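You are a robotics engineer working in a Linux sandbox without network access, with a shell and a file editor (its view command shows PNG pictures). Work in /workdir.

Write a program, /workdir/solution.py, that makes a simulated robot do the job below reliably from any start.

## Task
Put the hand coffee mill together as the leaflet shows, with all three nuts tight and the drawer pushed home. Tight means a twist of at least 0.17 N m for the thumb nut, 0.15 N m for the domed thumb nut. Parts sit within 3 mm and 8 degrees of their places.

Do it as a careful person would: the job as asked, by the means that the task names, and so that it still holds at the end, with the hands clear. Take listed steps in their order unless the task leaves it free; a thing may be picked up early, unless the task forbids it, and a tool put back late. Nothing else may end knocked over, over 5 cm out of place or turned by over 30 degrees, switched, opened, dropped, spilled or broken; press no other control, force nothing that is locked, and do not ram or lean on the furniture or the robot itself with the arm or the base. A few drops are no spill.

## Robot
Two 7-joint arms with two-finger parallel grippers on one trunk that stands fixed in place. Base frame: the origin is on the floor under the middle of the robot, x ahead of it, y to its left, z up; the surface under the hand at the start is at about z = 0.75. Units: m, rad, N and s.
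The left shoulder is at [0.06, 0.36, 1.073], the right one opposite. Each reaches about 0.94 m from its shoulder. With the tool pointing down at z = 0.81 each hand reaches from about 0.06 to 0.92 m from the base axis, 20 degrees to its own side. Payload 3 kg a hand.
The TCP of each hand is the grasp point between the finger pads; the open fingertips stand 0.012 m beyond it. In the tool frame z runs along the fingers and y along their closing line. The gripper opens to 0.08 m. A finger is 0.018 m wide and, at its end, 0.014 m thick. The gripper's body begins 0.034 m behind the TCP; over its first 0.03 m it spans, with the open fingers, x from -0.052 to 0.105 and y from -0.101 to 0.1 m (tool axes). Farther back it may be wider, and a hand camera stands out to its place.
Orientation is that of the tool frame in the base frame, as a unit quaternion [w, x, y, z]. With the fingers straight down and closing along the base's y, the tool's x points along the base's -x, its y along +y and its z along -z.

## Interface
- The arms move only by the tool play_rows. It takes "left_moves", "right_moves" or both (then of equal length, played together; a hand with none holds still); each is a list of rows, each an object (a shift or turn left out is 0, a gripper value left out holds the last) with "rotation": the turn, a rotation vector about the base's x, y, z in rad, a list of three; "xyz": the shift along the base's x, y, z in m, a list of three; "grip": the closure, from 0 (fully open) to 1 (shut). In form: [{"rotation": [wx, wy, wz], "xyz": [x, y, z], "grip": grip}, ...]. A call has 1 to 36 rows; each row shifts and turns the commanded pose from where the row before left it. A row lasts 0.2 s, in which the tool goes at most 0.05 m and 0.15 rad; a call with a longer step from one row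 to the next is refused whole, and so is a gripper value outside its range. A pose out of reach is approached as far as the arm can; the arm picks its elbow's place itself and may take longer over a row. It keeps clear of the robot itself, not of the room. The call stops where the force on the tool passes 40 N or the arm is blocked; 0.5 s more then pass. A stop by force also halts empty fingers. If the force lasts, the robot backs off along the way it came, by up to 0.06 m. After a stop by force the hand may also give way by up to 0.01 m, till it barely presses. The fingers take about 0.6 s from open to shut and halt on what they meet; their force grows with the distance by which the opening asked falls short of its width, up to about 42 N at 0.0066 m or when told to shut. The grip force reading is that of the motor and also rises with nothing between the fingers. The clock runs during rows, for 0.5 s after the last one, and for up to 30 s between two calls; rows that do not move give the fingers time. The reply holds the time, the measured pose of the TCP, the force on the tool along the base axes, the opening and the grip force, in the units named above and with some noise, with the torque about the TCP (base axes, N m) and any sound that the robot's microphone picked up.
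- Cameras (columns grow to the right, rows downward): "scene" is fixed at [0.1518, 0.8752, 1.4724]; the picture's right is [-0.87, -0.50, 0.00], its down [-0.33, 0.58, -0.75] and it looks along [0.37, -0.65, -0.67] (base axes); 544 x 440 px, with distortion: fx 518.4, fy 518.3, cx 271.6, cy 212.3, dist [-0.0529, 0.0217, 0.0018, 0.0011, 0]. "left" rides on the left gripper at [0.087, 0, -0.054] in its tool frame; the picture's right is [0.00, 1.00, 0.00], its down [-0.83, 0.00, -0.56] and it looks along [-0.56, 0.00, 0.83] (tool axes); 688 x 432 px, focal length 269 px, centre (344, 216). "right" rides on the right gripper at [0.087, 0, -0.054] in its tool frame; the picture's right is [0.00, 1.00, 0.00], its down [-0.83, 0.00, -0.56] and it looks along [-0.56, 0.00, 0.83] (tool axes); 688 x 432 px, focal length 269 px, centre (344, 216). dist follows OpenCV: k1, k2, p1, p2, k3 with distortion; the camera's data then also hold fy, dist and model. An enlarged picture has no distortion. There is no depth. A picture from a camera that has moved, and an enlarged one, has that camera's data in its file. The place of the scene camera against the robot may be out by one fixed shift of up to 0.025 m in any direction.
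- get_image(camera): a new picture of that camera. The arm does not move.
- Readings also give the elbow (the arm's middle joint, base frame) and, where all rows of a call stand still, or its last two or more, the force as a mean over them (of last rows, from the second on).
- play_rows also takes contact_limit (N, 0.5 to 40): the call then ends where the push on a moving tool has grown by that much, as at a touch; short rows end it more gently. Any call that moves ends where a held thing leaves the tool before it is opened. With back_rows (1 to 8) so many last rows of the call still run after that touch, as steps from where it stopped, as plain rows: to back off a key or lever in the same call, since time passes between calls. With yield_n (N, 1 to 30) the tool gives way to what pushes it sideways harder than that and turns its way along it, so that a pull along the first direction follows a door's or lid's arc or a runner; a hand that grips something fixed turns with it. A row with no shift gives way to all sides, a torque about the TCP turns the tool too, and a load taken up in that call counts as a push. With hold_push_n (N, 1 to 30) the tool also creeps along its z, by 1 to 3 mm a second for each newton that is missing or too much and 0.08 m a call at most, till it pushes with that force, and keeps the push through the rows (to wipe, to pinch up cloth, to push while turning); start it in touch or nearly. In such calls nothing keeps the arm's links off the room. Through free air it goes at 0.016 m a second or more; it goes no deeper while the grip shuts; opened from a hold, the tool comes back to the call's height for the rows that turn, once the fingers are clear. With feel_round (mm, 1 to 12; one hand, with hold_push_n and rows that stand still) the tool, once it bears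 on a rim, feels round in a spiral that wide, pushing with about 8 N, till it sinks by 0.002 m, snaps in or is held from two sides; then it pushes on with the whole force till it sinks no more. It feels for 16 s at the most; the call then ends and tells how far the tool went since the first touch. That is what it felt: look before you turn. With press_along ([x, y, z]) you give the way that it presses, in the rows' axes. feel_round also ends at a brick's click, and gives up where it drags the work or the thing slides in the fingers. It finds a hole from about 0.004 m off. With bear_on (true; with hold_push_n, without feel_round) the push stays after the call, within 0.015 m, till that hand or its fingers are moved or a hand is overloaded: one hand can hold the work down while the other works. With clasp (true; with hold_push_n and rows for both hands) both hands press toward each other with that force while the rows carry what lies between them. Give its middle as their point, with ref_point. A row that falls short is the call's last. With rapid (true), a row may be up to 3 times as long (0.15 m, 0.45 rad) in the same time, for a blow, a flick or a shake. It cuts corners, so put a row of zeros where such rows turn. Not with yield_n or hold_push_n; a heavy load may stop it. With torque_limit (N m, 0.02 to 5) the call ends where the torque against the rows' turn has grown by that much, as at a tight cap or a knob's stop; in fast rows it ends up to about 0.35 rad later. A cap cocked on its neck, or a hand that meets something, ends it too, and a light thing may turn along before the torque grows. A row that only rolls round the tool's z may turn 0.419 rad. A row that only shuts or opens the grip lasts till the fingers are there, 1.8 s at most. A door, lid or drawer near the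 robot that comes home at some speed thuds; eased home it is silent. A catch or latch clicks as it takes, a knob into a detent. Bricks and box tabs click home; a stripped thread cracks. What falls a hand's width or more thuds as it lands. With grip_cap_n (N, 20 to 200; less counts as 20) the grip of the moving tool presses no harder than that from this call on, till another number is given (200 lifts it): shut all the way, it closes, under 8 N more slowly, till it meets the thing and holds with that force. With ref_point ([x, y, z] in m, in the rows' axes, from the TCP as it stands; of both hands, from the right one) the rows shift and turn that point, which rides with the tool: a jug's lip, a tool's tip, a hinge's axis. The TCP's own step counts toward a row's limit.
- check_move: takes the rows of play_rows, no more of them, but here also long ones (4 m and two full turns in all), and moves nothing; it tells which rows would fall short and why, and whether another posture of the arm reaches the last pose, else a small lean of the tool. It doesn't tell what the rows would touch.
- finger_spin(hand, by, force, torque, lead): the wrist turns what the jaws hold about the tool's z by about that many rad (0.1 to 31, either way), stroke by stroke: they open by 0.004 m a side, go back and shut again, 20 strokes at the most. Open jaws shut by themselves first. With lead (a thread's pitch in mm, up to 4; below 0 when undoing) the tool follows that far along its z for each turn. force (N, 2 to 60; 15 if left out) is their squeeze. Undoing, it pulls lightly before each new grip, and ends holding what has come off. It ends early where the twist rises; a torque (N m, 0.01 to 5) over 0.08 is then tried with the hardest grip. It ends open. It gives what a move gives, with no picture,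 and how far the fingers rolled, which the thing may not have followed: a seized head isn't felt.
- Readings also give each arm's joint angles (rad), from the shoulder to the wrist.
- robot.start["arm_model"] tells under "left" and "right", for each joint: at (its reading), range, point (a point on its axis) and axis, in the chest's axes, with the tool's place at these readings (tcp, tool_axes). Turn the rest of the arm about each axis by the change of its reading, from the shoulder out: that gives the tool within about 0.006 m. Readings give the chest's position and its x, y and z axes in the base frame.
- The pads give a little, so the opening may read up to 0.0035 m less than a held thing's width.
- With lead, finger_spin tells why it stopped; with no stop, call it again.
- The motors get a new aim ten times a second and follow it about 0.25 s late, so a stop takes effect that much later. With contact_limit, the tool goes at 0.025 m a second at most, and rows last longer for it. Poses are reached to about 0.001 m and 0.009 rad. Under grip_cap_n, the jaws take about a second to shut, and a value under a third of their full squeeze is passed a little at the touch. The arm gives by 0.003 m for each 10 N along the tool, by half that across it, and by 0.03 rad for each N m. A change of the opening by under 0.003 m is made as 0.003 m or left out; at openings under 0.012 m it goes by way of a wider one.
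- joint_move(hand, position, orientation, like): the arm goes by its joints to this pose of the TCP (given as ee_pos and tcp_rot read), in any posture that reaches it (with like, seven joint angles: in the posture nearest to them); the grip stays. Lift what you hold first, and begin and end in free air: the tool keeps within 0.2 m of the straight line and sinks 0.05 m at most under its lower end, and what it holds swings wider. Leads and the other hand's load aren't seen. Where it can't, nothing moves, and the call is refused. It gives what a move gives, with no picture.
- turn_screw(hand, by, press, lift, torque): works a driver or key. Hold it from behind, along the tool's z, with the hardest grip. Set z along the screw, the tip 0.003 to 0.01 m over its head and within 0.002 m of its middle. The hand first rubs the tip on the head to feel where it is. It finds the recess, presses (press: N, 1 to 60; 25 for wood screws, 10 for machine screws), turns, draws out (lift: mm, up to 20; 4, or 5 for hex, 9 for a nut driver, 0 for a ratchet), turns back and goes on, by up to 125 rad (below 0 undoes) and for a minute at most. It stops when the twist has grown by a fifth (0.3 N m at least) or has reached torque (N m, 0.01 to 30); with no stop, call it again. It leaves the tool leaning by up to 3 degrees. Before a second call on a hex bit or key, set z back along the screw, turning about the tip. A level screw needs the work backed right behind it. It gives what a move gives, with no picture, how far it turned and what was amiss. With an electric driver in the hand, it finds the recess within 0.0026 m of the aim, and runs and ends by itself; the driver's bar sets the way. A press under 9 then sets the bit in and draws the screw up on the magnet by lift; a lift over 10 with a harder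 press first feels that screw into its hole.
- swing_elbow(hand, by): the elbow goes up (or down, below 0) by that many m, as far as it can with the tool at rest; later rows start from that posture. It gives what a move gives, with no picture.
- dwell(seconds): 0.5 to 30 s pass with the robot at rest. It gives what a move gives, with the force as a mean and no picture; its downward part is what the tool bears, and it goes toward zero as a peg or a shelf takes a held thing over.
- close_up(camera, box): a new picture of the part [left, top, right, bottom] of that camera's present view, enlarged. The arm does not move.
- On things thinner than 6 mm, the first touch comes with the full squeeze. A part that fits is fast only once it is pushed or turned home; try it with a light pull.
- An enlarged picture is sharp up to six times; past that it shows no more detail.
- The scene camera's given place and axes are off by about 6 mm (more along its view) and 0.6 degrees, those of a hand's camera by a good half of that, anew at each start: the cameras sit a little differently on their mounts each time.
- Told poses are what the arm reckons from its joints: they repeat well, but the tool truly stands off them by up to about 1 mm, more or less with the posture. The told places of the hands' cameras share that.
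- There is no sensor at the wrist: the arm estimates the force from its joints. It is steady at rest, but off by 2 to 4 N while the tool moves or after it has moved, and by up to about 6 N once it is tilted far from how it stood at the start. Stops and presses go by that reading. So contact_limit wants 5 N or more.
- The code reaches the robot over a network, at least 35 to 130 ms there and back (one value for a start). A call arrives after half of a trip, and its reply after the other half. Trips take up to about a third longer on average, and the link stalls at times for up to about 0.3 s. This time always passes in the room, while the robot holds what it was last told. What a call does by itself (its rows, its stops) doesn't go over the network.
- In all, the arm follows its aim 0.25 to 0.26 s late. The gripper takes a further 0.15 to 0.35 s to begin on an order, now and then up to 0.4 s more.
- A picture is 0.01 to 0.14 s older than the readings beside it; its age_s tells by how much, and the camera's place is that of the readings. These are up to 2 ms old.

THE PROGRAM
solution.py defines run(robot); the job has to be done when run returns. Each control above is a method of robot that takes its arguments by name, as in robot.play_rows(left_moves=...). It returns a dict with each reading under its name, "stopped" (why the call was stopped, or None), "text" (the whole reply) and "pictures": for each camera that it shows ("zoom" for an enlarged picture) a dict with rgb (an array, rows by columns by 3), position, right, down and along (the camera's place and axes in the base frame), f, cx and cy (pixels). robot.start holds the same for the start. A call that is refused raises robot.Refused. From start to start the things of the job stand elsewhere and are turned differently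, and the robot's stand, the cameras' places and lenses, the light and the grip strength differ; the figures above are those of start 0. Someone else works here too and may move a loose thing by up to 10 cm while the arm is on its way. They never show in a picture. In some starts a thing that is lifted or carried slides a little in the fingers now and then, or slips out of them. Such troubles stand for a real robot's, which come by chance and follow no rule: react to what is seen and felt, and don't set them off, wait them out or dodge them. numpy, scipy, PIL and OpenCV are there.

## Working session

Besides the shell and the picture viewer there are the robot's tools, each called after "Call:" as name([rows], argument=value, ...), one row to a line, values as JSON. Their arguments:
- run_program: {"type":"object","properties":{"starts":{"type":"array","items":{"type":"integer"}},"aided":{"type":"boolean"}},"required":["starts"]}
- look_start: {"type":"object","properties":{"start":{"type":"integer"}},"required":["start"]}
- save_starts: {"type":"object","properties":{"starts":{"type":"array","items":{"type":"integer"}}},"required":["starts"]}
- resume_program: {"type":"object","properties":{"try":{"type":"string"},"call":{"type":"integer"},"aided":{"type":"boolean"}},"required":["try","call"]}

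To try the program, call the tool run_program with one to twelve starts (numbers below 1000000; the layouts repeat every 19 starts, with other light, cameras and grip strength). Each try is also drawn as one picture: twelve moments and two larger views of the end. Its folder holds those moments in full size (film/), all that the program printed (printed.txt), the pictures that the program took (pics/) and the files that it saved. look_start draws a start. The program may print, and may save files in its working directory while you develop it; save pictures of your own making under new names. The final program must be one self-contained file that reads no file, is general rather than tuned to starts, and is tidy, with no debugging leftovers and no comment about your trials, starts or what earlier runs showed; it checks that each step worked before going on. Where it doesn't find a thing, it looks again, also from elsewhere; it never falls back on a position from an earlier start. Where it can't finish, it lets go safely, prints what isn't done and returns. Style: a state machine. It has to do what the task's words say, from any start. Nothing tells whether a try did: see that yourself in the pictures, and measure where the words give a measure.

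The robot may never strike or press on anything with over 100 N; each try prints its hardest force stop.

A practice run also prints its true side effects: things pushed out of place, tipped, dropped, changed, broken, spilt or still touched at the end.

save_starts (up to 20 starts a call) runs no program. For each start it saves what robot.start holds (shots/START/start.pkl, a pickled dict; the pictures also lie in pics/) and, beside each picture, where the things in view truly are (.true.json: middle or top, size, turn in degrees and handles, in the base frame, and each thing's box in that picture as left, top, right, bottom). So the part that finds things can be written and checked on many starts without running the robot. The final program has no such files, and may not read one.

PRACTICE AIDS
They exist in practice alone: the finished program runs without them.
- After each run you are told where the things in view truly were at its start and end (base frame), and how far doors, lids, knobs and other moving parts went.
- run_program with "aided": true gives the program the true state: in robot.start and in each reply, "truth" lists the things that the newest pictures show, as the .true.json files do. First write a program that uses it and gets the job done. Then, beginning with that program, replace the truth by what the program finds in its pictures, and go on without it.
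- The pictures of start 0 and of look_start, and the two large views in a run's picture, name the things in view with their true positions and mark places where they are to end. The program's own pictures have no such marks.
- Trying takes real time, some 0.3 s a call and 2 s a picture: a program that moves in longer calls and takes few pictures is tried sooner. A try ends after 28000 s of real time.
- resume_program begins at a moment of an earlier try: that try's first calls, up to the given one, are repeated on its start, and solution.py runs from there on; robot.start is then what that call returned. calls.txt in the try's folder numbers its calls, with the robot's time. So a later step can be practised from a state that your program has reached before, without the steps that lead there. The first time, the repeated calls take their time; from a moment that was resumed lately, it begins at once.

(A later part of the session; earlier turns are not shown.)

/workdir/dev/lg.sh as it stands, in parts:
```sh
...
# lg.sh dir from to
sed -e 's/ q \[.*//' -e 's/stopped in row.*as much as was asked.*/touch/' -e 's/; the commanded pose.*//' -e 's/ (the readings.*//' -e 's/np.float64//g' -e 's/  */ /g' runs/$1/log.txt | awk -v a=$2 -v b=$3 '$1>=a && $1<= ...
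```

```bash
cd /workdir; cat dev/f_plan.py
```

```text
# --------------------------------------------------------------------------- planning

LEANS = (0, 0.3, -0.3, 0.55, -0.45, 0.8, 0.9)
HOVER = 45 * MM             # how far over a grasp the hand stops to look
RUN_UP = 20 * MM            # how far before the drawer's knob it begins its push
OUTLOOK = 90 * MM           # how far over that place it has both the drawer and the case in view
RISE, CLEAR = 20 * MM, 30 * MM      # how far it rises with a part that it has taken, and from one that it has let go
SKIM = 1.6 * MM             # how near the fingertips go to what a part lies on
LEAST_ROOM, AMPLE_ROOM = 3 * MM, 15 * MM
CAUTIONS = (1, 0.5, 0.2)    # the shares of these margins that are tried in turn
TO_TAKE, TO_LET_GO = 13 * MM, 9 * MM        # how much wider than a part the fingers open
SCREW_OPENING, KNOB_OPENING = 33 * MM, 30 * MM
DRAWER_LANE = np.array([[(-48, -234, 5), (48, -64, 60)]]) * MM
FAIR_SWEEP, LEAST_SWEEP = 0.85, 0.3         # of one stroke on a nut, rad
# How the case may wander on the table while the nuts are tightened.
DRIFTS = [np.r_[6 * MM * shift, 0.07 * side * Z] for shift, side in ((X, 1), (-Y, 1), (Y, -1), (-X, -1))]
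SHUNT = 25 * MM             # how far the mill is pushed at a time to get at a part beside it
STAND_OFF = 0.1             # from how far the second hand comes in to stop the crank
KNOB_ROOM = 0.5             # and how far round the mill from the crank's knob it has to do so, rad

# A hand's hold on a part: the tool's pose in the part's axes, and the width between the fingers.
Hold = namedtuple("Hold", "arm part grip width")
# A part's way from a hold to a goal, which is its entry on the mill or else a place on the table.
Move = namedtuple("Move", "hold goal fitting")
# A push on a part with the shut fingers, from one tool pose to another.
Shove = namedtuple("Shove", "arm part start end")


def first(findings):
    return next(filter(None, findings), None)


def lowest(shape, frame):
    return (shape.cloud @ frame[2, :3]).min() + frame[2, 3]


def grasps(part, frame, fitting):
    """The grips on a part that lies at a frame, as (cost, grip, width), the cheapest first."""
    found, floor = [], lowest(part.shape, frame) + SKIM
    for number, pinch in enumerate(part.pinches):
        if fitting and not pinch.fits:
            continue
        if pinch.closings is not None:
            closings = [frame[:3, :3] @ closing for closing in pinch.closings]
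        elif abs(frame[2, 2]) > 0.95:
            closings = [frame[:3, :3] @ level(2 * math.pi * k / ROUND) for k in range(ROUND)]
        else:
            closings = [side * unit(np.cross(frame[:3, 2], Z)) for side in (-1, 1)]
        x, y, z = carry(frame, np.array(pinch.centre) * MM)
        for closing, lean, deeper in product(closings, LEANS, (0, 4)):
            tip = z - (pinch.depth + deeper) * MM
            if abs(closing[2]) < 0.3 and not (deeper and (tip < floor - 2 * MM or frame[2, 2] > 0.95)):
                tool = stance((x, y, max(tip, floor) + tip_drop(lean)), math.atan2(-closing[0], closing[1]), lean)
                found.append(((12 * abs(lean) + 0.5 * number) * MM, inverse(frame) @ tool, pinch.width * MM))
    return sorted(found, key=lambda entry: entry[0])


def rough_grasps(part, frame):
    """Grips from any side on whatever of a part lies between the pads; they only serve to get it out of a corner."""
    cloud = carry(frame, part.shape.cloud)
    x, y, z = cloud.mean(0)
    for lean, k in product(LEANS, range(ROUND)):
        tool = stance((x, y, max(z - 6 * MM, cloud[:, 2].min() + SKIM) + tip_drop(lean)), 2 * math.pi * k / ROUND, lean)
        inside = carry(inverse(tool), cloud)
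        across = inside[((inside > FINGER[0, 0]) & (inside < FINGER[0, 1]))[:, ::2].all(1), 1]
        if len(across) and np.ptp(across) < SPAN - TO_LET_GO:
            grip = inverse(frame) @ tool @ pose(Y * (across.min() + across.max()) / 2)
            yield (12 * abs(lean) + 20) * MM + 0.3 * np.ptp(across), grip, np.ptp(across)


def least_room(start, end, opening, cloud):
    """The hand's least room on a straight way, which is tried more closely if there is little."""
    for stride in (16.1 * MM, 5.4 * MM):
        gap = min(room(tool, opening, cloud) for tool in between(start, end, stride=stride))
        if not 0 < gap < 8 * MM:
            break
    return gap


def straddles(part, frame, tool, width):
    """Whether the open hand can come down over a part and close on nothing but the place meant."""
    cloud = carry(inverse(tool) @ frame, part.shape.cloud)
    return (gap_to_boxes(cloud, finger_boxes(width + 1.5 * MM), MM) > 0
            and gap_to_boxes(cloud, HULL, 4 * MM) > 2.5 * MM
            and all(gap_to_boxes(cloud - tool[2, :3] * rise, finger_boxes(min(width + TO_TAKE, SPAN)), MM) > 0.3 * MM
                    for rise in (0, 10 * MM, 25 * MM)))


def toppled(shape, rotation, axis):
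    """How a shape that is let go in this orientation comes to lie, rolling about a level axis; None if in doubt."""
    angles = np.radians(np.arange(-120, 121, 2))
    ups = np.array([rotation.T @ turn(-axis * angle) @ Z for angle in angles])
    heights = -((shape.cloud - shape.cloud.mean(0)) @ ups.T).min(0)
    ends = []
    for i in (len(angles) // 2 - 2, len(angles) // 2 + 2):
        while 0 < i < len(angles) - 1 and min(heights[i - 1], heights[i + 1]) < heights[i]:
            i += 1 if heights[i + 1] < heights[i - 1] else -1
        ends.append(angles[i])
    return turn(axis * ends[0]) @ rotation if abs(ends[0] - ends[1]) < 0.05 else None


def covered(points, cloud, margin):
    """Which points lie beside a cloud, seen from above, and not much higher than it."""
    near = cKDTree(cloud[:, :2]).query(points[:, :2], distance_upper_bound=margin)[0] < margin
    return near & (points[:, 2] < cloud[:, 2].max() + 0.06)


def longest_run(flags):
    """The start and the length of the longest run of true flags round a circle."""
    best = (0, 0)
    for start in range(len(flags)):
        length = next((k for k in range(len(flags)) if not flags[(start + k) % len(flags)]), len(flags))
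        best = max(best, (length, start))
    return best[::-1]


class Bench:
    """What is known of the table top, and the ways that the arms can take over it."""

    def __init__(self, left, right):
        self.left, self.right = self.arms = left, right
        self.parts = mill_parts()
        self.case, self.spindle, self.ring, self.hopper, *self.nuts, self.collar, self.crank, self.dome, self.drawer = \
            self.parts
        self.bottles = []
        self.fixed = np.zeros((0, 3))       # everything on the table that is no part of the mill
        self.cruise = 0                     # the least height of a way, raised when a hand has met something unseen
        self.kept_side = math.nan           # the side of the mill that the crank's knob has to leave free
        self.caution = 1                    # see CAUTIONS

    def other(self, arm):
        return self.right if arm is self.left else self.left

    def safest(self, search):
        """The first thing that a search comes up with, under ever smaller margins; None if there is none."""
        for self.caution in CAUTIONS:
            found = first(search())
            if found:
                return found
        self.caution = 1
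        return None

    def bulk(self, part, frame):
        """A cloud over a part. Under the mounted crank it reaches down, as no hand can get past it to go there."""
        cloud = carry(frame, part.shape.cloud)
        drops = (0.04, 0.08) if part is self.crank and frame[2, 3] > TABLE + 0.14 else ()
        return np.vstack([cloud, *(cloud[::3] - Z * drop for drop in drops)])

    def cloud(self, *without):
        there = (part for part in self.parts if part.frame is not None and part not in without)
        return np.vstack([self.fixed, *(self.bulk(part, part.frame) for part in there)])

    def seen(self):
        return [part for part in self.parts + self.bottles if part.known]

    def loose(self):
        return [part for part in self.parts if part.known and not part.mounted and part is not self.case]

    def raise_skyline(self, points):
        """Takes those points of a relief for fixed things that lie on no known part."""
        for part in self.seen():
            points = points[~covered(points, part.cloud, 20 * MM)]
        bottles = (carry(bottle.frame, bottle.shape.cloud * (1.2, 1.2, 1.03)) for bottle in self.bottles)
        self.fixed = np.vstack([skyline(points), *bottles])

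    def note(self, part, frame):
        """Takes note of where a part lies; what was taken for a fixed thing there is that part."""
        if part is self.case:
            self.place_case(frame)
        part.frame, part.known = frame, True
        self.fixed = self.fixed[~covered(self.fixed, part.cloud, 12 * MM)]

    def clear_round(self, part):
        """Forgets the low fixed things that seem to hem a part in: the skyline is coarse, and fingers can feel."""
        self.fixed = self.fixed[~covered(self.fixed, part.cloud, 35 * MM) | (self.fixed[:, 2] > TABLE + 0.045)]

    def place_case(self, frame):
        for part in self.parts:
            if part.mounted:
                part.frame = frame @ inverse(self.case.frame) @ part.frame
        self.case.frame = frame

    def entries(self, part):
        """The poses, all alike, in which a part can enter the mill."""
        entry, count = self.case.frame @ part.entry, part.symmetry
        if part is self.crank:
            entry, count = pose(entry[:3, 3], yaw=yaw_of(self.spindle.frame)), 4
        return [entry @ pose(yaw=2 * math.pi * k / count) for k in range(count)]

    def nearest_entry(self, part):
        return min(self.entries(part), key=lambda entry: angle_between(part.frame, entry))

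    def way(self, part):
        return self.case.frame[:3, :3] @ part.way

    def home(self, part):
        """The pose of a part that has been screwed or pushed on from its entry."""
        return shifted(self.case.frame @ part.entry, -self.way(part) * part.rest_of_way * MM)

    def on_way(self, part, frame):
        """The upright pose on a part's way into the mill that is nearest to a frame."""
        place, way = inverse(self.case.frame) @ frame, np.array(part.way)
        position = part.entry[:3, 3] + way * ((place - part.entry)[:3, 3] @ way)
        return self.case.frame @ pose(position, yaw=yaw_of(place))

    def hanging(self, frame):
        """The drawer's pose once it has tipped from a frame over the plinth's edge, as it does if too little is in."""
        return pivoted(frame, carry(self.case.frame, np.array([0, -73.5, 12]) * MM), self.case.frame[:3, 0] * 0.15)

    def outward(self, part):
        """The way out from that side of the case which is nearest to a part."""
        x, y, _ = carry(inverse(self.case.frame), part.middle())
        return level(yaw_of(self.case.frame) + round(2 * math.atan2(y, x) / math.pi) * math.pi / 2)

    def way_free(self):
        """The shift that takes the drawer out from under the case's top, if any of it lies there."""
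        inside, way = carry(inverse(self.case.frame), self.drawer.cloud), self.outward(self.drawer)
        under = self.drawer.cloud[(np.abs(inside) < (0.075, 0.075, 0.07)).all(1)]
        return way * (0.08 - (under - self.case.frame[:3, 3]) @ way).max(initial=0)

    def admit(self, part):
        """Counts a part as mounted if it was seen at its entry or on its way home from there, and tells whether so."""
        place = inverse(self.case.frame) @ part.frame
        off, way = place[:3, 3] - part.entry[:3, 3], np.array(part.way)
        beside, askew, short = (15 * MM, 0.15, 66 * MM) if part is self.drawer else (3 * MM, 4, part.slack + 1 * MM)
        part.mounted = bool(part.known and np.linalg.norm(np.cross(off, way)) < beside and tilt_of(place) < 0.25
                            and abs(yaw_of(place)) < askew and -(part.rest_of_way + 3) * MM < off @ way < short)
        if part.mounted:
            part.done = not part.rest_of_way
            part.frame = shifted(self.on_way(part, part.frame), -self.way(part) * (off @ way if part.done else 0))
        return part.mounted

    # ---- taking and placing

    def ease(self, arm, tools, opening, cloud):
        """A score for the room and the reach of an arm along these tool poses and up from the last of them; None
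        if it lacks either."""
        gap, hand = room(tools[0], opening, cloud), carry(tools[0], [0 * Z, WRIST[1]])
        others = (self.other(arm).parking[:3, 3], self.other(arm).pivots[0])
        if gap < self.caution * LEAST_ROOM or cKDTree(hand[:, :2]).query(np.array(others)[:, :2])[0].min() < 0.27:
            return None
        slack = 0.6
        for tool in tools:
            joints = arm.solve(tool)
            if joints is None or arm.forearm_room(joints, cloud) < self.caution * AMPLE_ROOM:
                return None
            slack = min(slack, arm.slack(joints))
        legs = zip(tools, [*tools[1:], shifted(tools[-1], Z * 0.064)])
        if any(least_room(*leg, opening, cloud) < self.caution * LEAST_ROOM for leg in legs):
            return None
        return min(gap, AMPLE_ROOM) + 10 * MM * slack

    def taking(self, hold, frame, cloud):
        tool = frame @ hold.grip
        tried = any(apart(tool, other) < 5 * MM and np.allclose(tool, other, atol=0.2) for other in hold.part.spoilt)
        if tried or not straddles(hold.part, frame, tool, hold.width):
            return None
        return self.ease(hold.arm, [tool, shifted(tool, Z * HOVER)], min(hold.width + TO_TAKE, SPAN), cloud)

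    def holds(self, arms, part, cloud, anyhow=False):
        """The holds in which these arms can take a part where it lies, each with its score."""
        grips = [*grasps(part, part.frame, False), *(rough_grasps(part, part.frame) if anyhow else ())]
        for arm, (cost, grip, width) in product(arms, grips):
            hold = Hold(arm, part, grip, width)
            ease = self.taking(hold, part.frame, cloud)
            if ease is not None:
                yield hold, ease - cost

    def landing(self, hold, cloud, scores):
        """The best entry for a held part, with its score; scores keeps what was worked out before."""
        back, best = self.way(hold.part) * hold.part.gates[0] * MM, (None, None)
        for entry in self.entries(hold.part):
            tool = entry @ hold.grip
            on_kept_side = abs(wrap(yaw_of(entry) - self.kept_side)) < KNOB_ROOM + 0.1
            if tool[2, 2] > -0.1 or hold.part is self.crank and on_kept_side:
                continue
            key = (hold.arm.side, *np.round(tool[:3] * [30, 30, 30, 1000]).astype(int).flat)
            if key not in scores:
                tools = [shifted(tool, way) for way in (0 * Z, Z * CLEAR, back + Z * CLEAR, back)]
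                scores[key] = self.ease(hold.arm, tools, hold.width + TO_LET_GO, cloud)
            if scores[key] is not None and (best[0] is None or scores[key] > best[0]):
< truncated lines 284-395 >
...r hold in holds if self.rights(hold)]
            move = first(self.staged(arm, part, rightable) for arm in self.arms)
        return move

    def hindrances(self, part):
        """The loose parts but for which a part could be moved onward."""
        near = {other: other.frame for other in self.loose() if other is not part
                and min(np.linalg.norm(other.middle() - one.middle()) for one in (part, self.case)) < 0.25}
        for other in near:
            other.frame = None
        move = near and self.onward(part)
        for other, frame in near.items():
            other.frame = frame
        return [other for other in (near if move else ()) if self.taking(move.hold, part.frame, other.cloud) is None
                or move.fitting and not self.landing(move.hold, other.cloud, {})[0]]

    def moves(self, part):
        """Moves that serve to bring a part to its place, the better kinds first; None for a kind that has none."""
        if self.caution == CAUTIONS[-1]:
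            self.clear_round(part)
        if part in (self.spindle, self.hopper):
            yield from (self.aside(other) for other in self.loose() if other is not part and self.barred(other, other))
        yield self.onward(part)
        yield from map(self.aside, self.hindrances(part))
        place = part.middle()
        if self.caution < 1 and np.linalg.norm(self.free_spots(place, self.cloud(part))[0] - place[:2]) > 0.05:
            yield self.aside(part)

    def strokes(self, part, own, cloud, aim, shift):
        """The shoves by which shut fingers, and no more of the hand, move a part with its own cloud by a shift."""
        for lean, arm, heading in product(LEANS, self.arms, np.arange(12) * math.pi / 6):
            tool = stance(aim + Z * tip_drop(lean), heading, lean)
            starts = (shifted(tool, -unit(shift) * back) for back in np.arange(0.012, 0.13, 0.004))
            clear = (one for one in starts if gap_to_boxes(carry(inverse(one), own), finger_boxes(0)) > 4 * MM)
            start = next(clear, None)
            if start is not None and gap_to_boxes(carry(inverse(start), own), HULL) > 10 * MM:
                end = shifted(start, shift + unit(shift) * 5 * MM)
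                if (self.ease(arm, [start, shifted(start, Z * HOVER)], 0, np.vstack([cloud, own]))
                        and self.ease(arm, [start, end], 0, cloud)):
                    yield Shove(arm, part, start, end)

    def mill_shoves(self, part):
        """Shoves that push the mill, by the edge of its top, away from a part on the table that it hems in."""
        frame, mill = self.case.frame, [self.case, *(one for one in self.parts if one.mounted)]
        way = -self.outward(part)
        ahead = carry(inverse(shifted(frame, way * SHUNT)), self.fixed)
        if (lowest(part.shape, part.frame) < TABLE + 5 * MM
                and gap_to_boxes(ahead, self.case.shape.bounds[None]) > 5 * MM
                and any(self.holds(self.arms, part, self.cloud(part, *mill)))
                and not any(self.holds(self.arms, part, self.cloud(part)))):
            own, edge = np.vstack([self.bulk(one, one.frame) for one in mill]), carry(frame, Z * (LID - 14) * MM)
            yield from self.strokes(self.case, own, self.cloud(*mill), edge - way * 0.07, way * SHUNT)

    def shoves(self, part):
        """Shoves that get a part free of the mill, or else push its upper half: toward a free place, across its
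        length, and so as to tip it onto its foot."""
        yield from self.mill_shoves(part)
        own, cloud = part.cloud, self.cloud(part)
        foot, top = own[:, 2].min(), own[:, 2].max()
        aim = np.array([*own[own[:, 2] > (foot + top) / 2, :2].mean(0), (foot + top) / 2 - 2 * MM])
        wish = 0.04 * unit(np.array([*self.free_spots(aim, cloud)[0], aim[2]]) - aim) - (top - foot) * part.frame[:3, 2]
        length, beside = (0.045 if foot < TABLE + 0.02 else 0.02), cKDTree(cloud[cloud[:, 2] > foot + 5 * MM])
        ways = map(level, np.arange(16) * math.pi / 8)
        for way in sorted(ways, key=lambda way: -way @ wish - np.ptp(own @ np.cross(Z, way))):
            gaps = [beside.query(own + way * share * length)[0].min() for share in (0, 0.5, 1)]
            if min(gaps) >= min(gaps[0] - 1 * MM, 10 * MM):
                yield from self.strokes(part, own, cloud, aim, way * length)

    # ---- screwing and pushing

    @staticmethod
    def screw_tool(part, position, heading):
        pinch = part.pinches[0]
        return stance(position + Z * ((pinch.centre[2] - pinch.depth) * MM + tip_drop(0)), heading)

    def window(self, part, cloud, least, need=6 * MM):
        """The heading at which a stroke on a nut begins and how far it can go from there; None if too little."""
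        home, step, flags, need = self.home(part)[:3, 3], 2 * math.pi / 42, [], self.caution * need
        for k in range(42):
            tool = self.screw_tool(part, home, -k * step)
            joints = self.left.solve(tool) if room(tool, SCREW_OPENING, cloud) > need else None
            flags.append(joints is not None and self.left.forearm_room(joints, cloud) > 0.7 * need)
        start, length = longest_run(flags)
        sweep = min((length - 1) * step, 1.8)
        return (-(start + (length - 1) / 2) * step + sweep / 2, sweep) if sweep > least else None

    def brakes(self, cloud, least=FAIR_SWEEP):
        """Poses in which the right hand's shut fingers stand in the way of the crank's knob, each with its side
        of the mill and the domed nut's window beside that hand."""
        centre = carry(self.case.frame, Z * 0.168)
        towards = self.right.bearing(centre) + math.pi
        for aside, lean in product((0, 0.3, -0.3, 0.6, -0.6, 0.9, -0.9, 1.2), (-1.0, -1.2, -0.8)):
            side = towards + aside
            tool = stance(centre + 0.085 * level(side) + Z * tip_drop(lean), side + math.pi, lean)
            if self.ease(self.right, [tool, tool @ pose(-Z * STAND_OFF)], 0, cloud):
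                other = self.right.cloud(tool, self.right.solve(tool), 0)
                other = other[other[:, 2] > centre[2] + 0.02]
                window = self.window(self.dome, np.vstack([cloud, other]), least, 22 * MM)
                if window:
                    yield tool, side, *window

    def pusher(self, cloud):
        """An arm, and the pose in which its shut fingers touch the knob of the drawer when that is home."""
        knob = self.home(self.drawer) @ pose(DRAWER_KNOB)
        back = self.way(self.drawer) * (self.drawer.rest_of_way * MM + RUN_UP)
        for arm, lean in product((self.left, self.right), (-0.45, 0.85)):
            tool = stance((0, 0, 0), -math.copysign(math.pi / 2, lean), lean)
            tool = knob @ shifted(tool, -carry(tool, (math.copysign(9.3, lean) * MM, 0, 12 * MM)))
            if self.ease(arm, [tool, shifted(tool, back), shifted(tool, back + Z * OUTLOOK)], 0, cloud):
                return arm, tool
        return None

    # ---- the case's place

    def can_land(self, part):
        """Whether some hold on the upright part would bring it onto the mill when its turn comes."""
        cloud, upright, scores = self.built(part), pose(Z * TABLE), {}
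        return any(self.landing(Hold(arm, part, grip, width), cloud, scores)[0] for arm in self.arms
                   for _, grip, width in grasps(part, upright, True) if straddles(part, upright, upright @ grip, width))

    def workable(self, frame, *leaving):
        """Whether every later step has room and is within reach with the case at this frame, once some parts are
        leaving its way."""
        if gap_to_boxes(carry(inverse(frame), self.fixed), DRAWER_LANE) < 4 * MM:
            return False
        before, self.case.frame = self.case.frame, frame
        answer = (all(self.window(nut, self.built(nut), FAIR_SWEEP) for nut in self.nuts)
                  and self.pusher(self.built(self.drawer)) and any(self.brakes(self.built(self.crank)))
                  and all(self.can_land(part) for part in (self.drawer, self.ring, self.hopper))
                  and not any(self.barred(part, self.spindle) for part in self.loose() if part not in leaving))
        self.case.frame = before
        return bool(answer)

    def roomy(self, frame, margin, *leaving):
        """Whether the case's place stays workable however the case may wander, with this margin."""
        return all(self.workable(nudged(frame, margin * drift), *leaving) for drift in (np.zeros(6), *DRIFTS))

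    def shunts(self):
        """Places to which the bare case can go without passing over a fixed thing, each with the loose parts that
        lie in its way; the least troublesome first."""
        start, loose = self.case.frame, self.loose()
        outline = self.case.shape.cloud[self.case.shape.cloud[:, 2] == 0]
        outline = outline[np.abs(outline).max(1) > 0.07][::2]
        clouds = [self.fixed, *(part.cloud for part in loose)]
        owners = np.repeat(np.arange(len(clouds) + 1), [*map(len, clouds), 1])
        tree, found = cKDTree(np.vstack(clouds)[:, :2]), []
        for x, y, swing in product(*start[:2, 3, None] + np.arange(-0.3, 0.31, 0.03), np.radians(range(-180, 180, 15))):
            if x > 0.38 and 0 < y < 0.5:
                goal = pose((x, y, TABLE), yaw=yaw_of(start) + swing)
                cost = apart(start, goal) + 0.06 * abs(swing)
                swept = np.vstack([carry(frame, outline) for frame in between(start, goal, swing, 0.015)])[:, :2]
                met = {*owners[tree.query(swept, distance_upper_bound=8 * MM)[1]],
                       *owners[tree.query(swept[-len(outline):], distance_upper_bound=22 * MM)[1]]}
                if 0 not in met:
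                    in_way = [part for i, part in enumerate(loose) if i + 1 in met]
                    found.append((cost + 0.15 * len(in_way), goal, in_way))
        return [entry[1:] for entry in sorted(found, key=lambda entry: entry[0])]

    def relocation(self):
        """The next move that serves to bring the bare case to a workable place."""
        case, cloud = self.case, self.cloud(self.case)
        holds = [hold for hold, _ in islice(self.holds([self.left], case, cloud), 8)]
        for goal, in_way in self.shunts():
            if not self.roomy(goal, 1.3, *in_way):
                continue
            for hold in holds:
                tool = goal @ hold.grip
                if self.ease(self.left, [tool, shifted(tool, Z * HOVER)], hold.width + TO_LET_GO, cloud):
                    lane = (carry(frame, case.shape.cloud) for frame in between(case.frame, goal))
                    move = self.aside(in_way[0], *lane) if in_way else Move(hold, goal, False)
                    if move:
                        return move
                    break
        return None

    # ---- ways through the air

    def viewpoints(self, arm, target, radius, heading, leans):
        """Tool poses near a heading whose camera has the ball of this radius round a target in plain sight."""
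        cloud = self.cloud()
        around = cloud[np.linalg.norm(cloud - target, axis=1) > radius + 0.02]
        for aside, lean in product(sorted(np.arange(-8, 8) * math.pi / 8, key=abs), leans):
            for distance in 1.2 * radius + np.array([0.15, 0.21, 0.28]):
                tool = stance((0, 0, 0), heading + aside, lean)
                tool = shifted(tool, target - carry(tool @ CAMERA, Z * distance))
                if (gap_to_rod(around, target, (tool @ CAMERA)[:3, 3], 4 * MM) > 0
                        and room(tool, SPAN, cloud, 1) > 22 * MM and self.ease(arm, [tool], SPAN, cloud)):
                    yield tool
                    break

    @staticmethod
    def passable(tool, opening, cloud, hold):
        """Whether a hand and its load, if any, keep well clear of the table and of a cloud."""
        if room(tool, opening, cloud, 1) < (AMPLE_ROOM if hold else 22 * MM):
            return False
        if hold is None:
            return tool[2, 3] > TABLE + 0.035
        frame, shape = tool @ inverse(hold.grip), hold.part.shape
        return (lowest(shape, frame) > TABLE + 12 * MM
                and gap_to_boxes(carry(inverse(frame), cloud), shape.bounds[None]) > 12 * MM)

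    def path(self, arm, course, opening, cloud, hold):
        """A course, raised so that it leads a hand over everything; a load is kept low."""
        start, *_, goal = poses = [arm.tool, *course]
        heights = [max(min(start[2, 3], goal[2, 3]) if hold else tool[2, 3], self.cruise) for tool in poses]
        for i, tool in enumerate(poses):
            while heights[i] < TABLE + 0.5 and not self.passable(at_height(tool, heights[i]), opening, cloud, hold):
                heights[i] += 0.008
        heights = np.array([max(heights[max(i - 1, 0):i + 2]) for i in range(len(poses))])
        heights[[0, -1]] = np.maximum(heights[[0, -1]], (start[2, 3], goal[2, 3]))
        heights = np.minimum(np.maximum.accumulate(heights), np.maximum.accumulate(heights[::-1])[::-1])
        raised = [arm.within_reach(at_height(tool, z), start, goal) for tool, z in zip(poses, heights)]
        way = [start]
        for tool in (*raised, goal):
            if not np.allclose(tool, way[-1], atol=1e-5):
                way += between(way[-1], tool, stride=0.045 if len(way) > 1 else 0.02)
        return way[1:]

    def detours(self, hold, goal):
        """Tool poses beside the mill, if the straight way to a goal off its axis would lead a load over it."""
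        centre, cloud = self.case.frame[:3, 3] * (1, 1, 0), self.cloud(hold.part)
        frames = (tool @ inverse(hold.grip) for tool in (hold.arm.tool, goal))
        start, end = (hold.part.middle(frame) * (1, 1, 0) - centre for frame in frames)
        radius = min(np.linalg.norm(start), np.linalg.norm(end), 0.17) - 0.02
        if radius > 0.03 and gap_to_rod(np.zeros((1, 3)), start, end, radius) < 0:
            side = unit(unit(start) + unit(end))
            for way, out, rise in product((side, -side), (0.06, 0.09), (0.01, 0.04)):
                beside = shifted(goal, way * (radius + out) - end + Z * rise)
                if (beside[0, 3] > NEAR_EDGE + 0.1 and self.passable(beside, hold.width, cloud, hold)
                        and self.ease(hold.arm, [beside], hold.width, cloud)):
                    yield beside

    def route(self, arm, goal, righted, opening, cloud, hold):
        """A path that the arm can follow in a good posture, turning either way round; None if there is none."""
        short = wrap(heading_of(goal) - heading_of(arm.tool))
        for swing in (short, short - math.copysign(2 * math.pi, short)):
            course = arm.course(goal, swing, righted)
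            if arm.track(course):
                way = self.path(arm, course, opening, cloud, hold)
                track = arm.track(way)
                if track and arm.comfortable(track[-1]) and all(arm.forearm_room(one, cloud) > 0 for one in track):
                    return way
        return None
```

```bash
cd /workdir; grep -v "call play_rows\|call get_image\|call close_up\|call check_move" runs/058_start179/log.txt | sed -e 's/ q \[.*//' -e 's/np.float64//g' -e 's/  */ /g' | cut -c1-220 | grep -n "domed" | head -20; ls runs/058_start179 | head -30; ls runs/058_start179 | grep d11
```

```text
17: 85.4 c47 spot domed nut 0.18 [606.7 -158.3 751.7] y0.0 t0.0 | 0.16 [1014.0 294.2 750.8] y-0.0 t0.0 | 0.14 [537.1 373.7 751.7] y0.0 t0.0 tint [[0.31, -1.09], [-0.04, -0.04]]
19: 85.4 c47 spot domed nut 0.16 [1014.0 294.2 750.8] y-0.0 t0.0 | 0.14 [773.8 398.7 750.9] y-0.0 t0.0 | 0.14 [537.1 373.7 751.7] y0.0 t0.0 tint [[-0.27, 0.31], [-0.05, 0.06]]
21: 127.2 c52 make_out d000 domed nut met 0.48 ev 89 [773.8 398.7 750.9] y-0.0 t0.0 -> [751.2 425.4 763.8] y-104.4 t69.5
22: 139.3 c56 make_out d001 domed nut met 0.50 ev 95 [751.2 425.4 763.8] y-104.4 t69.5 -> [770.4 436.6 767.2] y132.1 t113.3
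246: 804.3 c433 SHOVE domed nut
248: 804.3 c433 RECOVER domed nut
249: 804.3 c433 PLAN domed nut
250: 804.3 c433 FIND domed nut
251: 836.5 c437 make_out d114 domed nut met 0.47 ev 90 [770.4 436.6 767.2] y132.1 t113.3 -> [752.8 416.5 758.8] y-54.4 t66.4
252: 848.0 c441 make_out d115 domed nut met 0.51 ev 107 [752.8 416.5 758.8] y-54.4 t66.4 -> [736.9 433.2 763.7] y106.5 t66.7
253: 848.0 c441 PLAN domed nut
254: 848.0 c441 SHOVE domed nut
256: 848.0 c441 RECOVER domed nut
257: 848.0 c441 PLAN domed nut
258: 848.0 c441 FIND domed nut
259: 884.8 c445 make_out d116 domed nut met 0.47 ev 85 [736.9 433.2 763.7] y106.5 t66.7 -> [752.7 415.6 759.2] y-98.2 t64.1
260: 896.7 c449 make_out d117 domed nut met 0.53 ev 113 [752.7 415.6 759.2] y-98.2 t64.1 -> [737.4 431.5 762.6] y141.4 t66.8
261: 896.7 c449 PLAN domed nut
262: 896.7 c449 SHOVE domed nut
264: 896.7 c449 RECOVER domed nut
calls.txt
d000_ex0.jpg
d000_ex1.jpg
d001_ex0.jpg
d001_ex1.jpg
d002_spindle0.jpg
d003_spindle0.jpg
d004_spindle0.jpg
d005_case0.jpg
d006_spindle0.jpg
d007_case0.jpg
d008_case0.jpg
d009_spindle0.jpg
d010_ring0.jpg
d011_ring0.jpg
d012_ring0.jpg
d013_case0.jpg
d014_square0.jpg
d015_ring0.jpg
d016_case0.jpg
d017_case0.jpg
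d018_ring0.jpg
d019_hopper0.jpg
d020_hopper0.jpg
d021_hopper0.jpg
d022_case0.jpg
d023_square0.jpg
d024_hopper0.jpg
d025_case0.jpg
d026_square0.jpg
d110_square0.jpg
d111_case0.jpg
d112_crank0.jpg
d113_crank0.jpg
d114_ex0.jpg
d114_ex1.jpg
d115_ex0.jpg
d115_ex1.jpg
d116_ex0.jpg
d116_ex1.jpg
d117_ex0.jpg
d117_ex1.jpg
d118_ex0.jpg
d118_ex1.jpg
d119_ex0.jpg
d119_ex1.jpg
```

```bash
cd /workdir; cat dev/g_crew.py
```

```text
# --------------------------------------------------------------------------- getting about and looking

# Where the left camera looks down on the table from: its place, and the hand's heading and lean.
STATIONS = [*(((0.5, y, 1.2), 0, 0.46) for y in (0.55, 0.27, 0)),
            *(((0.75, y, 1.2), 0.9 * y - 3.1, 0.6) for y in (0, 0.28, 0.56))]
STEPS = (0 * X, -0.07 * X, 0.07 * Y)       # from a station to the places near it that give depth to its view
PERCHES = LID + np.array([-LID, 1, 1, 1, 14, 27, 40])       # the heights at which a fallen part may lie there, mm
TABLE_TOP = np.array([[0.2, -0.3], [1.0, 0.85]])

# How far a pose may be out along and about the base's axes, by what is known of it.
LYING = (0.005, 0.005, 0.001, 0.003, 0.003, 0.08)
ANYHOW = (0.003, 0.003, 0.003, 0.04, 0.04, 0.04)
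ROUGHLY = (0.006, 0.006, 0.003, 0.12, 0.12, 0.2)
SEATED = (0.001, 0.001, 0.002, 0.03, 0.03, 0.04)
ON_AXIS = (0.0004, 0.0004, 0.003, 0.01, 0.01, 0.04)
MOUNT = (0.004, 0.004, 0.004, 0.006, 0.006, 0.006)
SAGS = (0.12, 0.27)             # the angles by which a part may well have given way in the fingers
SLIDES = (0.007, 0.014, 0.02)   # and how far it may have slid down in them
BESIDE = [5 * MM * level(angle) for angle in (0.4, 2.5, 4.6)]
DISTINCT, EVIDENT = 0.24, 55 * MM       # see distinctness and evidence
# The share of its edges by which a part is worth a closer look, counts as found, and as found beyond doubt.
FAINT, SEEN, PLAIN = 0.33, 0.45, 0.62
BETTER = 0.08                   # how much more of them a less likely pose has to show


class NoWay(Setback):
    """An arm cannot get to where it was to go."""


def upright(frame):
    return pose((*frame[:2, 3], TABLE), yaw=yaw_of(frame))


def distinctness(shape, views, frame):
    """How much better the views bear out a shape at a frame than just beside it; one view alone counts for less."""
    beside = [support(laid([shape], views, shifted(frame, step))) for step in BESIDE]
    showing = sum(view.shows(carry(frame, shape.points[::9])).mean() > 0.3 for view in views)
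    return (support(laid([shape], views, frame)) - np.mean(beside)) * min(showing / 2, 1)


def evidence(shape, views, frame):
    """The length of the edges that the views show of a shape at a frame, over what they show just beside it."""
    here, *beside = (matches(laid([shape], views, shifted(frame, step))) for step in (0 * X, *BESIDE))
    return (here.sum() - len(here) * np.mean([one.sum() / max(len(one), 1) for one in beside])) * shape.spacing


def best_turn(shape, views, frame, most):
    """The frame turned about its z, by no more than so much, if the views plainly favour that; else the frame."""
    turns = [frame @ pose(yaw=angle) for angle in np.linspace(-most, most, 145)]
    scores = [(matches(laid([shape], views, one), 0.3 * MM) - 0.3).sum() for one in turns]
    return turns[np.argmax(scores)] if max(scores) > max(*scores[69:76], 0) + 10 else frame


def swung(frame, grip, angles):
    """A part's frame, swung either way by these angles about the line between the pads that grip it."""
    tool = frame @ grip
    return [pivoted(frame, carry(tool, Z * 7 * MM), tool[:3, 1] * angle * side) for angle in angles for side in (1, -1)]


def unlike(part, findings, most):
    """The frames of so many of the first findings, but for those in which a part lies as in an earlier one."""
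    frames = []
    for _, frame in findings:
        steps = (inverse(one) @ frame for one in frames)
        if len(frames) < most and not any(np.linalg.norm(step[:3, 3]) < 8 * MM and tilt_of(step) < 0.3 and
                                          abs(wrap(yaw_of(step), 2 * math.pi / part.symmetry)) < 0.3 for step in steps):
            frames.append(frame)
    return frames


def tint_factor(part, views, frame, white):
    """How well the colour at a frame suits a part, from 0 to 1, in the view where it does so best."""
    if part.tint is None:
        return 1
    tints = [tint for tint in (view.tint(part.shape, frame, white) for view in views) if tint is not None]
    return max((math.exp(-(np.linalg.norm(tint - part.tint) / 0.45) ** 4) for tint in tints), default=0)


class Crew:
    """The two arms at the bench: how they get about, and how they find and measure the parts."""

    def __init__(self, robot):
        self.bench = Bench(Arm(robot, "left"), Arm(robot, "right"))
        self.hold = None
        self.first_views, self.first_seen = [], []      # the views of the first survey, and the parts that it found
        self.opening, self.square, self.ears = opening_shape(), square_shape(), ears_shape()

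    # ---- getting about

    def travel(self, arm, goal, opening=None):
        """Takes an arm over everything to a goal: as it is, or with the hand righted, or after a change of posture."""
        hold = self.hold if self.hold and self.hold.arm is arm else None
        other, width = self.bench.other(arm), max(arm.opening, opening or 0)
        cloud = np.vstack([self.bench.cloud(hold and hold.part), other.cloud(other.tool, other.joints, other.opening)])
        for anew, righted in product((False, True), repeat=2):
            if anew and not righted and arm.solve(arm.aloft(goal)) is not None:
                arm.follow(self.bench.path(arm, arm.course(arm.aloft(arm.tool), 0), width, cloud, hold))
                arm.change_posture(arm.aloft(goal))
            way = self.bench.route(arm, goal, righted, width, cloud, hold)
            if way is None:
                continue
            trail = [arm.tool, *way]
            try:
                arm.follow(way, opening)
            except Blocked:
                self.bench.cruise = min(max(self.bench.cruise, arm.tool[2, 3]) + 0.05, TABLE + 0.35)
                raise
            arm.raise_elbow()
            short = apart(arm.tool, goal)
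            if short < 8 * MM:
                return
            arm.retrace(trail)
            if short < 0.06:
                break
        raise NoWay(f"the {arm.side} arm finds no way")

    def park(self, arm):
        """Takes an arm aside. Where both work at the mill, the left one is the upper and has to leave first."""
        if apart(arm.tool, arm.parking) > 0.02:
            if arm is self.bench.right:
                self.park(self.bench.left)
            self.travel(arm, arm.parking)

    def call_in(self, arm):
        """Makes an arm ready for close work."""
        self.park(self.bench.other(arm))
        if not arm.calibrated:
            self.calibrate(arm, self.circle_case(arm), [self.bench.case.frame])

    # ---- pictures

    def screened(self, view):
        return view.put_behind([(part.shape, part.frame) for part in self.bench.seen()])

    def look(self, arm, part=None, margin=9 * MM):
        """A view from where the hand is, enlarged round a part if one is given."""
        if self.hold:
            self.hold.part.frame = self.hold.arm.tool @ inverse(self.hold.grip)
        return self.screened(arm.look(part and part.corners(margin)))

    def look_from(self, arm, tools, part=None, margin=15 * MM):
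        """A view from the first of these tool poses that the arm gets to; None if there is none."""
        for tool in islice(tools, 3):
            with suppress(NoWay, Refused):
                self.travel(arm, tool, SPAN)
                return self.look(arm, part, margin)
        return None

    def tour(self, steps):
        """For each station, the views from these steps beside it."""
        arm, groups = self.bench.left, []
        self.park(self.bench.right)
        for place, heading, lean in STATIONS:
            tool = stance((0, 0, 0), heading, lean)
            tool = shifted(tool, place - (tool @ CAMERA)[:3, 3])
            groups.append([self.look_from(arm, [shifted(tool, step)]) for step in steps])
        return [group for group in groups if all(group)]

    # ---- the case

    def circle_case(self, arm):
        """Close views of the case from each side that the arm can reach."""
        case, views = self.bench.case, []
        bearing = arm.bearing(case.frame[:3, 3])
        asides = sorted(wrap(yaw_of(case.frame) - bearing + k * math.pi / 2 - 0.7 * arm.handed) for k in range(4))
        for aside in asides[::int(arm.handed)]:
            heading = bearing + aside + 0.7 * arm.handed
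            tools = self.bench.viewpoints(arm, carry(case.frame, Z * 0.07), 0.11, heading, (-0.3, 0, 0.3))
            views.append(self.look_from(arm, tools, case))
        return [view for view in views if view]

    def calibrate(self, arm, views, guesses):
        """Works out together how a camera sits on its hand and where the case stands, near one of some guesses."""
        case = self.bench.case

        def fit(guess, reach):
            def place(numbers):
                frame, mount = nudged(guess, numbers[:6]), nudged(arm.mount, numbers[6:])
                return [(view, case.shape, inverse(view.told @ mount) @ frame) for view in views]

            numbers, met = adjust(place, np.zeros(12), (0.01, 0.01, 0.0005, 0.001, 0.001, 0.05, *MOUNT), reach)
            return met, nudged(guess, numbers[:6]), nudged(arm.mount, numbers[6:])

        fits = [fit(upright(guess), reach * MM) for guess in guesses for reach in (6, 12, 24) if len(views) > 1]
        met, frame, mount = max(fits, key=lambda entry: entry[0], default=(0, None, None))
        if met < SEEN:
            case.known = False
            raise Setback("the case is not to be seen")
        arm.mount, arm.calibrated = mount, True
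        self.bench.note(case, frame)
        for view in views:
            view.camera = view.told @ mount

    def orient_case(self, views):
        """Of the bare case's four sides, finds the one with the drawer's opening. A side that is seen to be shut
        counts against itself; one that is seen at a slant tells nothing, as the grain passes for edges there."""
        def openness(frame):
            eyes = (unit(carry(inverse(frame), view.camera[:3, 3]) - OPENING) for view in views)
            facing = [view for view, eye in zip(views, eyes) if eye[1] < -0.4]
            return sum((matches(laid([self.opening], [view], frame)) - SEEN).sum() for view in facing)

        case = self.bench.case
        if self.bench.spindle.mounted:
            return
        frames = [case.frame @ pose(yaw=k * math.pi / 2) for k in range(4)]
        tops = [support(laid([case.shape], views, frame)) for frame in frames[:2]]
        self.bench.note(case, max(frames[int(np.argmax(tops))::2], key=openness))

    def face_case(self, arm, heading):
        """Measures the case with the hand turned about as it will be for its work there."""
        target = carry(self.bench.case.frame, Z * 0.07)
        if self.look_from(arm, self.bench.viewpoints(arm, target, 0.11, heading, (-0.3, 0))):
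            self.sight_case(arm)

    def sight_case(self, arm):
        """Measures the case afresh from where the hand is."""
        case, shapes = self.bench.case, [self.bench.case.shape, self.opening]
        view = self.look(arm, case)
        guess = shifted(upright(case.frame), Z * np.clip(case.frame[2, 3] - TABLE, -1.5 * MM, 1.5 * MM))
        for reach in (3 * MM, 12 * MM):
            frame, met = locate(shapes, [view], guess, LYING, reach)
            if met > SEEN:
                self.bench.place_case(frame)
                return
        case.known = False
        raise Setback("the case is not where it was seen")

    def sight_square(self, arm):
        """Measures where the spindle's upper end stands and, if its square is in plain sight, how that is turned;
        tells whether it is."""
        spindle = self.bench.spindle
        guess = pose(carry(self.bench.case.frame @ spindle.entry, Z * SQUARE * MM), yaw=yaw_of(spindle.frame))
        view = self.screened(arm.look(guess[:3, 3] + 0.018 * np.vstack([np.eye(3), -np.eye(3)])))
        view.screens = [screen for screen in view.screens if screen[0] is not spindle.shape]
        fits = [locate([self.square], [view], guess @ pose(yaw=yaw), (0.002, 0.002, 0.0003, 0, 0, 0.3), 4 * MM)
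                for yaw in np.radians((0, 22, 45, 67))]
        frame, met = max(fits, key=lambda fit: fit[1])
        plain = met > PLAIN and view.shows(carry(frame, list(product(*self.square.boxes[0].T)))).mean() > 0.7
        if met > SEEN:
            spindle.frame = pose(frame[:3, 3] - Z * SQUARE * MM, yaw=yaw_of(frame if plain else guess))
        return plain

    # ---- the other parts

    def fit(self, part, views, guess, leeway, reach):
        """Locates a part. The lugs alone show how the ring burr is turned, so they are looked for all round."""
        frame, met = locate([part.shape], views, guess, leeway, reach)
        turned = best_turn(self.ears, views, frame, math.pi / 2) if part is self.bench.ring else frame
        if turned is frame:
            return frame, met
        return max((frame, met), locate([part.shape], views, turned, leeway, reach), key=lambda fit: fit[1])

    def match(self, part, view, guesses, leeway, reaches, least=SEEN):
        """Gives a part the pose that a view bears out near some guesses, the likeliest first; tells if there is one."""
        best = least
        for reach, guess in product(reaches, guesses):
            frame, met = self.fit(part, [view], guess, np.array(leeway) * reach / reaches[0], reach)
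            if met > best:
                part.frame, best = frame, met + BETTER
            if best > PLAIN + BETTER / 2:
                break
        return best > least

    def sight(self, arm, part, leeway, near=(), far=()):
        """Measures a part afresh from where the hand is; it may have come to one of some near or far frames."""
        if self.match(part, self.look(arm, part), [part.frame, *near], leeway, (4 * MM, 10 * MM)):
            return True
        return (bool(far) and self.match(part, self.look(arm), far, ROUGHLY, (8 * MM,), (SEEN + PLAIN) / 2)
                and self.match(part, self.screened(arm.look(part.corners())), [part.frame], leeway, (4 * MM,)))

    def sight_crank(self, arm):
        """Measures how the mounted crank is turned, if enough of it is in sight."""
        crank = self.bench.crank
        view = self.look(arm, crank, 25 * MM)
        frame, met = locate([crank.shape], [view], best_turn(crank.shape, [view], crank.frame, 0.5),
                            (0.0005, 0.0005, 0.001, 0.01, 0.01, 0.05), 4 * MM)
        if met > SEEN:
            crank.frame = frame

    def gauge(self):
        """Measures how the held part sits between the fingers, and tells whether it could."""
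        arm, part, grip, _ = self.hold
        frame = arm.tool @ inverse(grip)
        near = [*(shifted(frame, -Z * slide) for slide in SLIDES), *swung(frame, grip, SAGS)]
        seen = self.sight(arm, part, ANYHOW, near, swung(frame, grip, np.arange(0.5, 1.9, 0.25)))
        self.hold = self.hold._replace(grip=inverse(part.frame) @ arm.tool)
        return seen

    def fits_in(self, part):
        """A test for whether a part can lie at a frame: on the table top, and neither in nor under anything else."""
        def test(frame):
            solid = carry(frame, part.shape.cloud[::7])
            taller = self.bench.fixed[self.bench.fixed[:, 2] > solid[:, 2].max() + 0.06]
            return ((taken.query(solid[solid[:, 2] > solid[:, 2].min() + 6 * MM])[0] < 3 * MM).mean() < 0.2
                    and (np.linalg.norm((taller - part.middle(frame))[:, :2], axis=1) > 8 * MM).all()
                    and part.middle(frame)[0] > NEAR_EDGE and solid[:, 2].min() > floor)

        floor = TABLE - (4 if self.bench.left.calibrated else 20) * MM
        taken = cKDTree(np.vstack([np.zeros((1, 3)), *(one.cloud for one in self.bench.seen() if one is not part)]))
        return test

    def perches(self, places):
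        """For each of many places, one of the heights over the table at which a fallen part may lie there."""
        on_lid = np.abs(carry(inverse(self.bench.case.frame), np.pad(places, ((0, 0), (0, 1))))[:, :2]).max(1) < 0.078
        return on_lid * np.resize(PERCHES, len(places)) * MM

    def shortlist(self, part, views, found, leeway, most):
        """The better of some poses found in views from afar, fitted and rated anew, the likeliest first."""
        def rated(score, frame):
            return score * tint_factor(part, views, frame, self.bench.left.white), frame

        free = self.fits_in(part)
        frames = unlike(part, ranked(rated(*entry) for entry in found if free(entry[1])), most)
        fits = filter(free, (locate([part.shape], views, frame, leeway, 6 * MM)[0] for frame in frames))
        return ranked(rated(distinctness(part.shape, views, frame), frame) for frame in fits)

    def spot(self, part, views, most=8, rests=None, area=TABLE_TOP):
        """Where views from afar may show a part on the table, upright or else in some ways of lying."""
        views = [self.screened(view) for view in views]
        found = [entry for rest in rests or part.rests[:1] for entry in scan(views, rest, area)]
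        return self.shortlist(part, views, found, LYING, most)

    def make_out(self, part, views, guesses, reach):
        """The pose within reach of some guesses that views bear out best, and how well; the part may lie in any way."""
        def likely(frame):
            return free(frame) and tint_factor(part, views, frame, self.bench.left.white) > 0.3

        def merit(frame):
            rise = lowest(part.shape, frame) - TABLE
            doubt = 0.25 + 0.05 * (tilt_of(frame) > 0.1) + 0.2 * (4 * MM < rise < 30 * MM) + (not likely(frame))
            return (matches(laid([part.shape], views, frame)) - doubt).sum()

        def best_of(frames):
            fits = (self.fit(part, views, frame, ROUGHLY, 8 * MM) for frame in frames)
            frame, met = max(fits, key=lambda fit: merit(fit[0]))
            return frame, met * likely(frame)

        free, sieve = self.fits_in(part), Sieve(part.shape, views, self.perches)
        frame, _ = best_of([*guesses, *unlike(part, sieve.sift(part.middle(guesses[0]), reach + 0.02, 100000), 8)])
        foot = (*part.middle(frame)[:2], lowest(part.shape, frame))
        round_ones = (shifted(rest.frame, foot) for rest in part.rests if len(rest.yaws) == 1)
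        return best_of([frame, *round_ones, *unlike(part, sieve.sift(part.middle(frame), 6 * MM, 30000), 6)])

    def stands(self, part, frame):
        """An arm that can look closely at a part at a frame, and its viewpoints on two sides of it."""
        target, radius = part.middle(frame), np.ptp(part.shape.bounds, axis=0).max() / 2
        for arm in self.bench.arms:
            headings = arm.bearing(target) + np.array([0.7, -0.9]) * -arm.handed
            sides = [list(islice(self.bench.viewpoints(arm, target, radius, one, (0, 0.3)), 3)) for one in headings]
            if all(sides):
                return arm, sides
        return None

    def examine(self, part, *guesses):
        """Looks whether a part lies near some guesses, first round about and then closely, and takes note of it
        if so; None if no arm can look there."""
        for margin, least in ((70 * MM, FAINT), (15 * MM, SEEN)):
            arm, sides = self.stands(part, guesses[0]) or (None, None)
            if arm is None:
                return None
            self.call_in(arm)
            last, part.frame = part.frame, guesses[0]
            views = [view for view in (self.look_from(arm, tools, part, margin) for tools in sides) if view]
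            frame, met = self.make_out(part, views, guesses, margin) if views else (None, 0)
            part.frame, guesses = last, [frame]
            if met < least or evidence(part.shape, views, frame) < EVIDENT:
                return False
        self.bench.note(part, frame)
        return True

    def confirm(self, part, spots):
        """Examines the likeliest spots till one holds the part; those that were in vain before count for less.
        A distinct one that no arm can look at from two sides is taken on trust."""
        def near(frame, place):
            return np.linalg.norm((part.middle(frame) - place)[:2]) < 15 * MM

        def promise(spot):
            return spot[0] * 0.6 ** sum(near(spot[1], place) for place in part.in_vain)

        spots, looks = sorted((spot for spot in spots if spot[0] > DISTINCT / 2), key=promise, reverse=True), 0
        while spots and looks < 3 and not part.known:
            place = part.middle(spots[0][1])
            there = self.examine(part, *(frame for _, frame in spots if near(frame, place)))
            if there is None and promise(spots[0]) > DISTINCT:
                self.bench.note(part, spots[0][1])
            looks += there is not None
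            spots = [spot for spot in spots if not near(spot[1], place)]
            part.in_vain = () if part.known else (*part.in_vain, place)
        return part.known

    def search(self, part, views, area):
        """Looks for a part in these views, lying in any way on the table or on the mill."""
        spots = self.spot(part, views, 14, part.rests, area)
        round_mill = Sieve(part.shape, views, self.perches).sift(self.bench.case.middle(), 0.16, 300000)
        return self.confirm(part, spots + self.shortlist(part, views, round_mill, ROUGHLY, 12))

    def search_table(self, part, attempt):
        """Looks for a part from all stations; if it has left its first place, only at what has changed since."""
        views = [view for view, in self.tour([STEPS[attempt % len(STEPS)]])]
        for view in views if part in self.first_seen else ():
            view.earlier = min(self.first_views, key=lambda one: apart(one.told, view.told))
            view.earlier.camera = view.earlier.told @ self.bench.left.mount
        return self.search(part, views, TABLE_TOP)

    def search_near(self, part):
        """Looks for a part round the place where it was last."""
        arm, last = self.bench.left, np.array([*part.middle()[:2], TABLE])
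        self.call_in(arm)
        views = self.circle_case(arm) if np.linalg.norm(last - self.bench.case.frame[:3, 3]) < 0.16 else []
        if views:
            self.sight_case(arm)
        for aside, lean in ((0.6, 0.45), (-2.4, 0.6)):
            tool = stance((0, 0, 0), arm.bearing(last) + aside, lean)
            tools = (shifted(tool, last + Z * 0.36 - back * level(arm.bearing(last)) - (tool @ CAMERA)[:3, 3])
                     for back in np.arange(0, 0.3, 0.04))
            reached = (one for one in tools if self.bench.ease(arm, [one], SPAN, self.bench.cloud()))
            views.append(self.look_from(arm, reached))
        return self.search(part, [view for view in views if view], last[:2] + [[-0.216], [0.216]])

    def search_entry(self, part):
        """Looks for a part on its way into the mill, if that is where it was last."""
        entry, way = self.bench.nearest_entry(part), self.bench.way(part)
        off = (part.frame - entry)[:3, 3] * (1, 1, 0)
        return (np.linalg.norm(np.cross(off, way)) < 0.025 and np.linalg.norm(off) < 0.07
                and self.examine(part, *(shifted(entry, way * (off @ way + step * MM)) for step in (0, 10, -10, 20))))

    def spot_case(self, far):
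        """Finds the case in views from the stations."""
        arm, case = self.bench.left, self.bench.case
        mill = [part for part in self.bench.parts if part.mounted]
        for part in (case, *mill):
            part.known = False
        groups = [far] if arm.calibrated else [far[:len(far) // 2], far[len(far) // 2:]]    # alike in their errors
        spots = ranked(spot for group in groups for spot in self.spot(case, group, 5))
        for part in mill:
            part.known = True
        if not arm.calibrated:
            self.calibrate(arm, far, [frame for _, frame in spots[:4]])
        elif spots and spots[0][0] > DISTINCT / 2:
            frame, yaw = spots[0][1], yaw_of(case.frame)
            self.bench.note(case, pose(frame[:3, 3], yaw=yaw + wrap(yaw_of(frame) - yaw, math.pi / 2)))
        self.orient_case(far)

    def measure_case(self, far):
        """Measures the case, and the left camera with it, in views from the stations and in close ones."""
        views = [*map(self.screened, far), *self.circle_case(self.bench.left)]
        self.calibrate(self.bench.left, views, [self.bench.case.frame])
        self.orient_case(views)

    def find_bottles(self, views):
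        """Their smooth sides show poorly in a relief, so they are looked for by their shape."""
        bottle = Part("bottle", bottle_shape(), 4, None, [])
        for score, frame in self.spot(bottle, views, 14):
            foot = carry(frame, bottle.shape.cloud[::9] * (1, 1, 0))
            if score > DISTINCT / 2 and all(covered(foot, one.cloud, 3 * MM).mean() < 0.1 for one in self.bench.seen()):
                self.bench.bottles.append(replace(bottle, shape=bottle_shape(), frame=frame, known=True))

    def survey(self):
        """Finds the parts, the largest first, and the relief of everything else on the table."""
        def reliefs():
            for view in (view for group in groups for view in group):
                view.camera = view.told @ bench.left.mount
            return np.vstack([relief(group) for group in groups])

        bench = self.bench
        if not self.first_views:
            bench.left.mount, bench.left.calibrated = np.eye(4), False
        groups = self.tour(STEPS)
        firsts = [group[0] for group in groups]
        self.spot_case(firsts)
        bench.raise_skyline(reliefs())
        self.measure_case(firsts)
        points = reliefs()
        bench.bottles.clear()
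        bench.raise_skyline(points)
        wanted = [part for part in (bench.drawer, bench.hopper, bench.crank, bench.ring, bench.spindle, bench.collar,
                                    *bench.nuts, bench.dome) if not part.known]
        for part in wanted:
            spots = self.spot(part, firsts)
            if spots and spots[0][0] > DISTINCT:
                bench.note(part, spots[0][1])
        self.find_bottles(firsts)
        bench.raise_skyline(points)
        for part in wanted:
            if not part.known:
                self.confirm(part, self.spot(part, firsts))
        bench.raise_skyline(points)
        if not self.first_views:
            self.first_views, self.first_seen = sum(groups, []), bench.seen()
```

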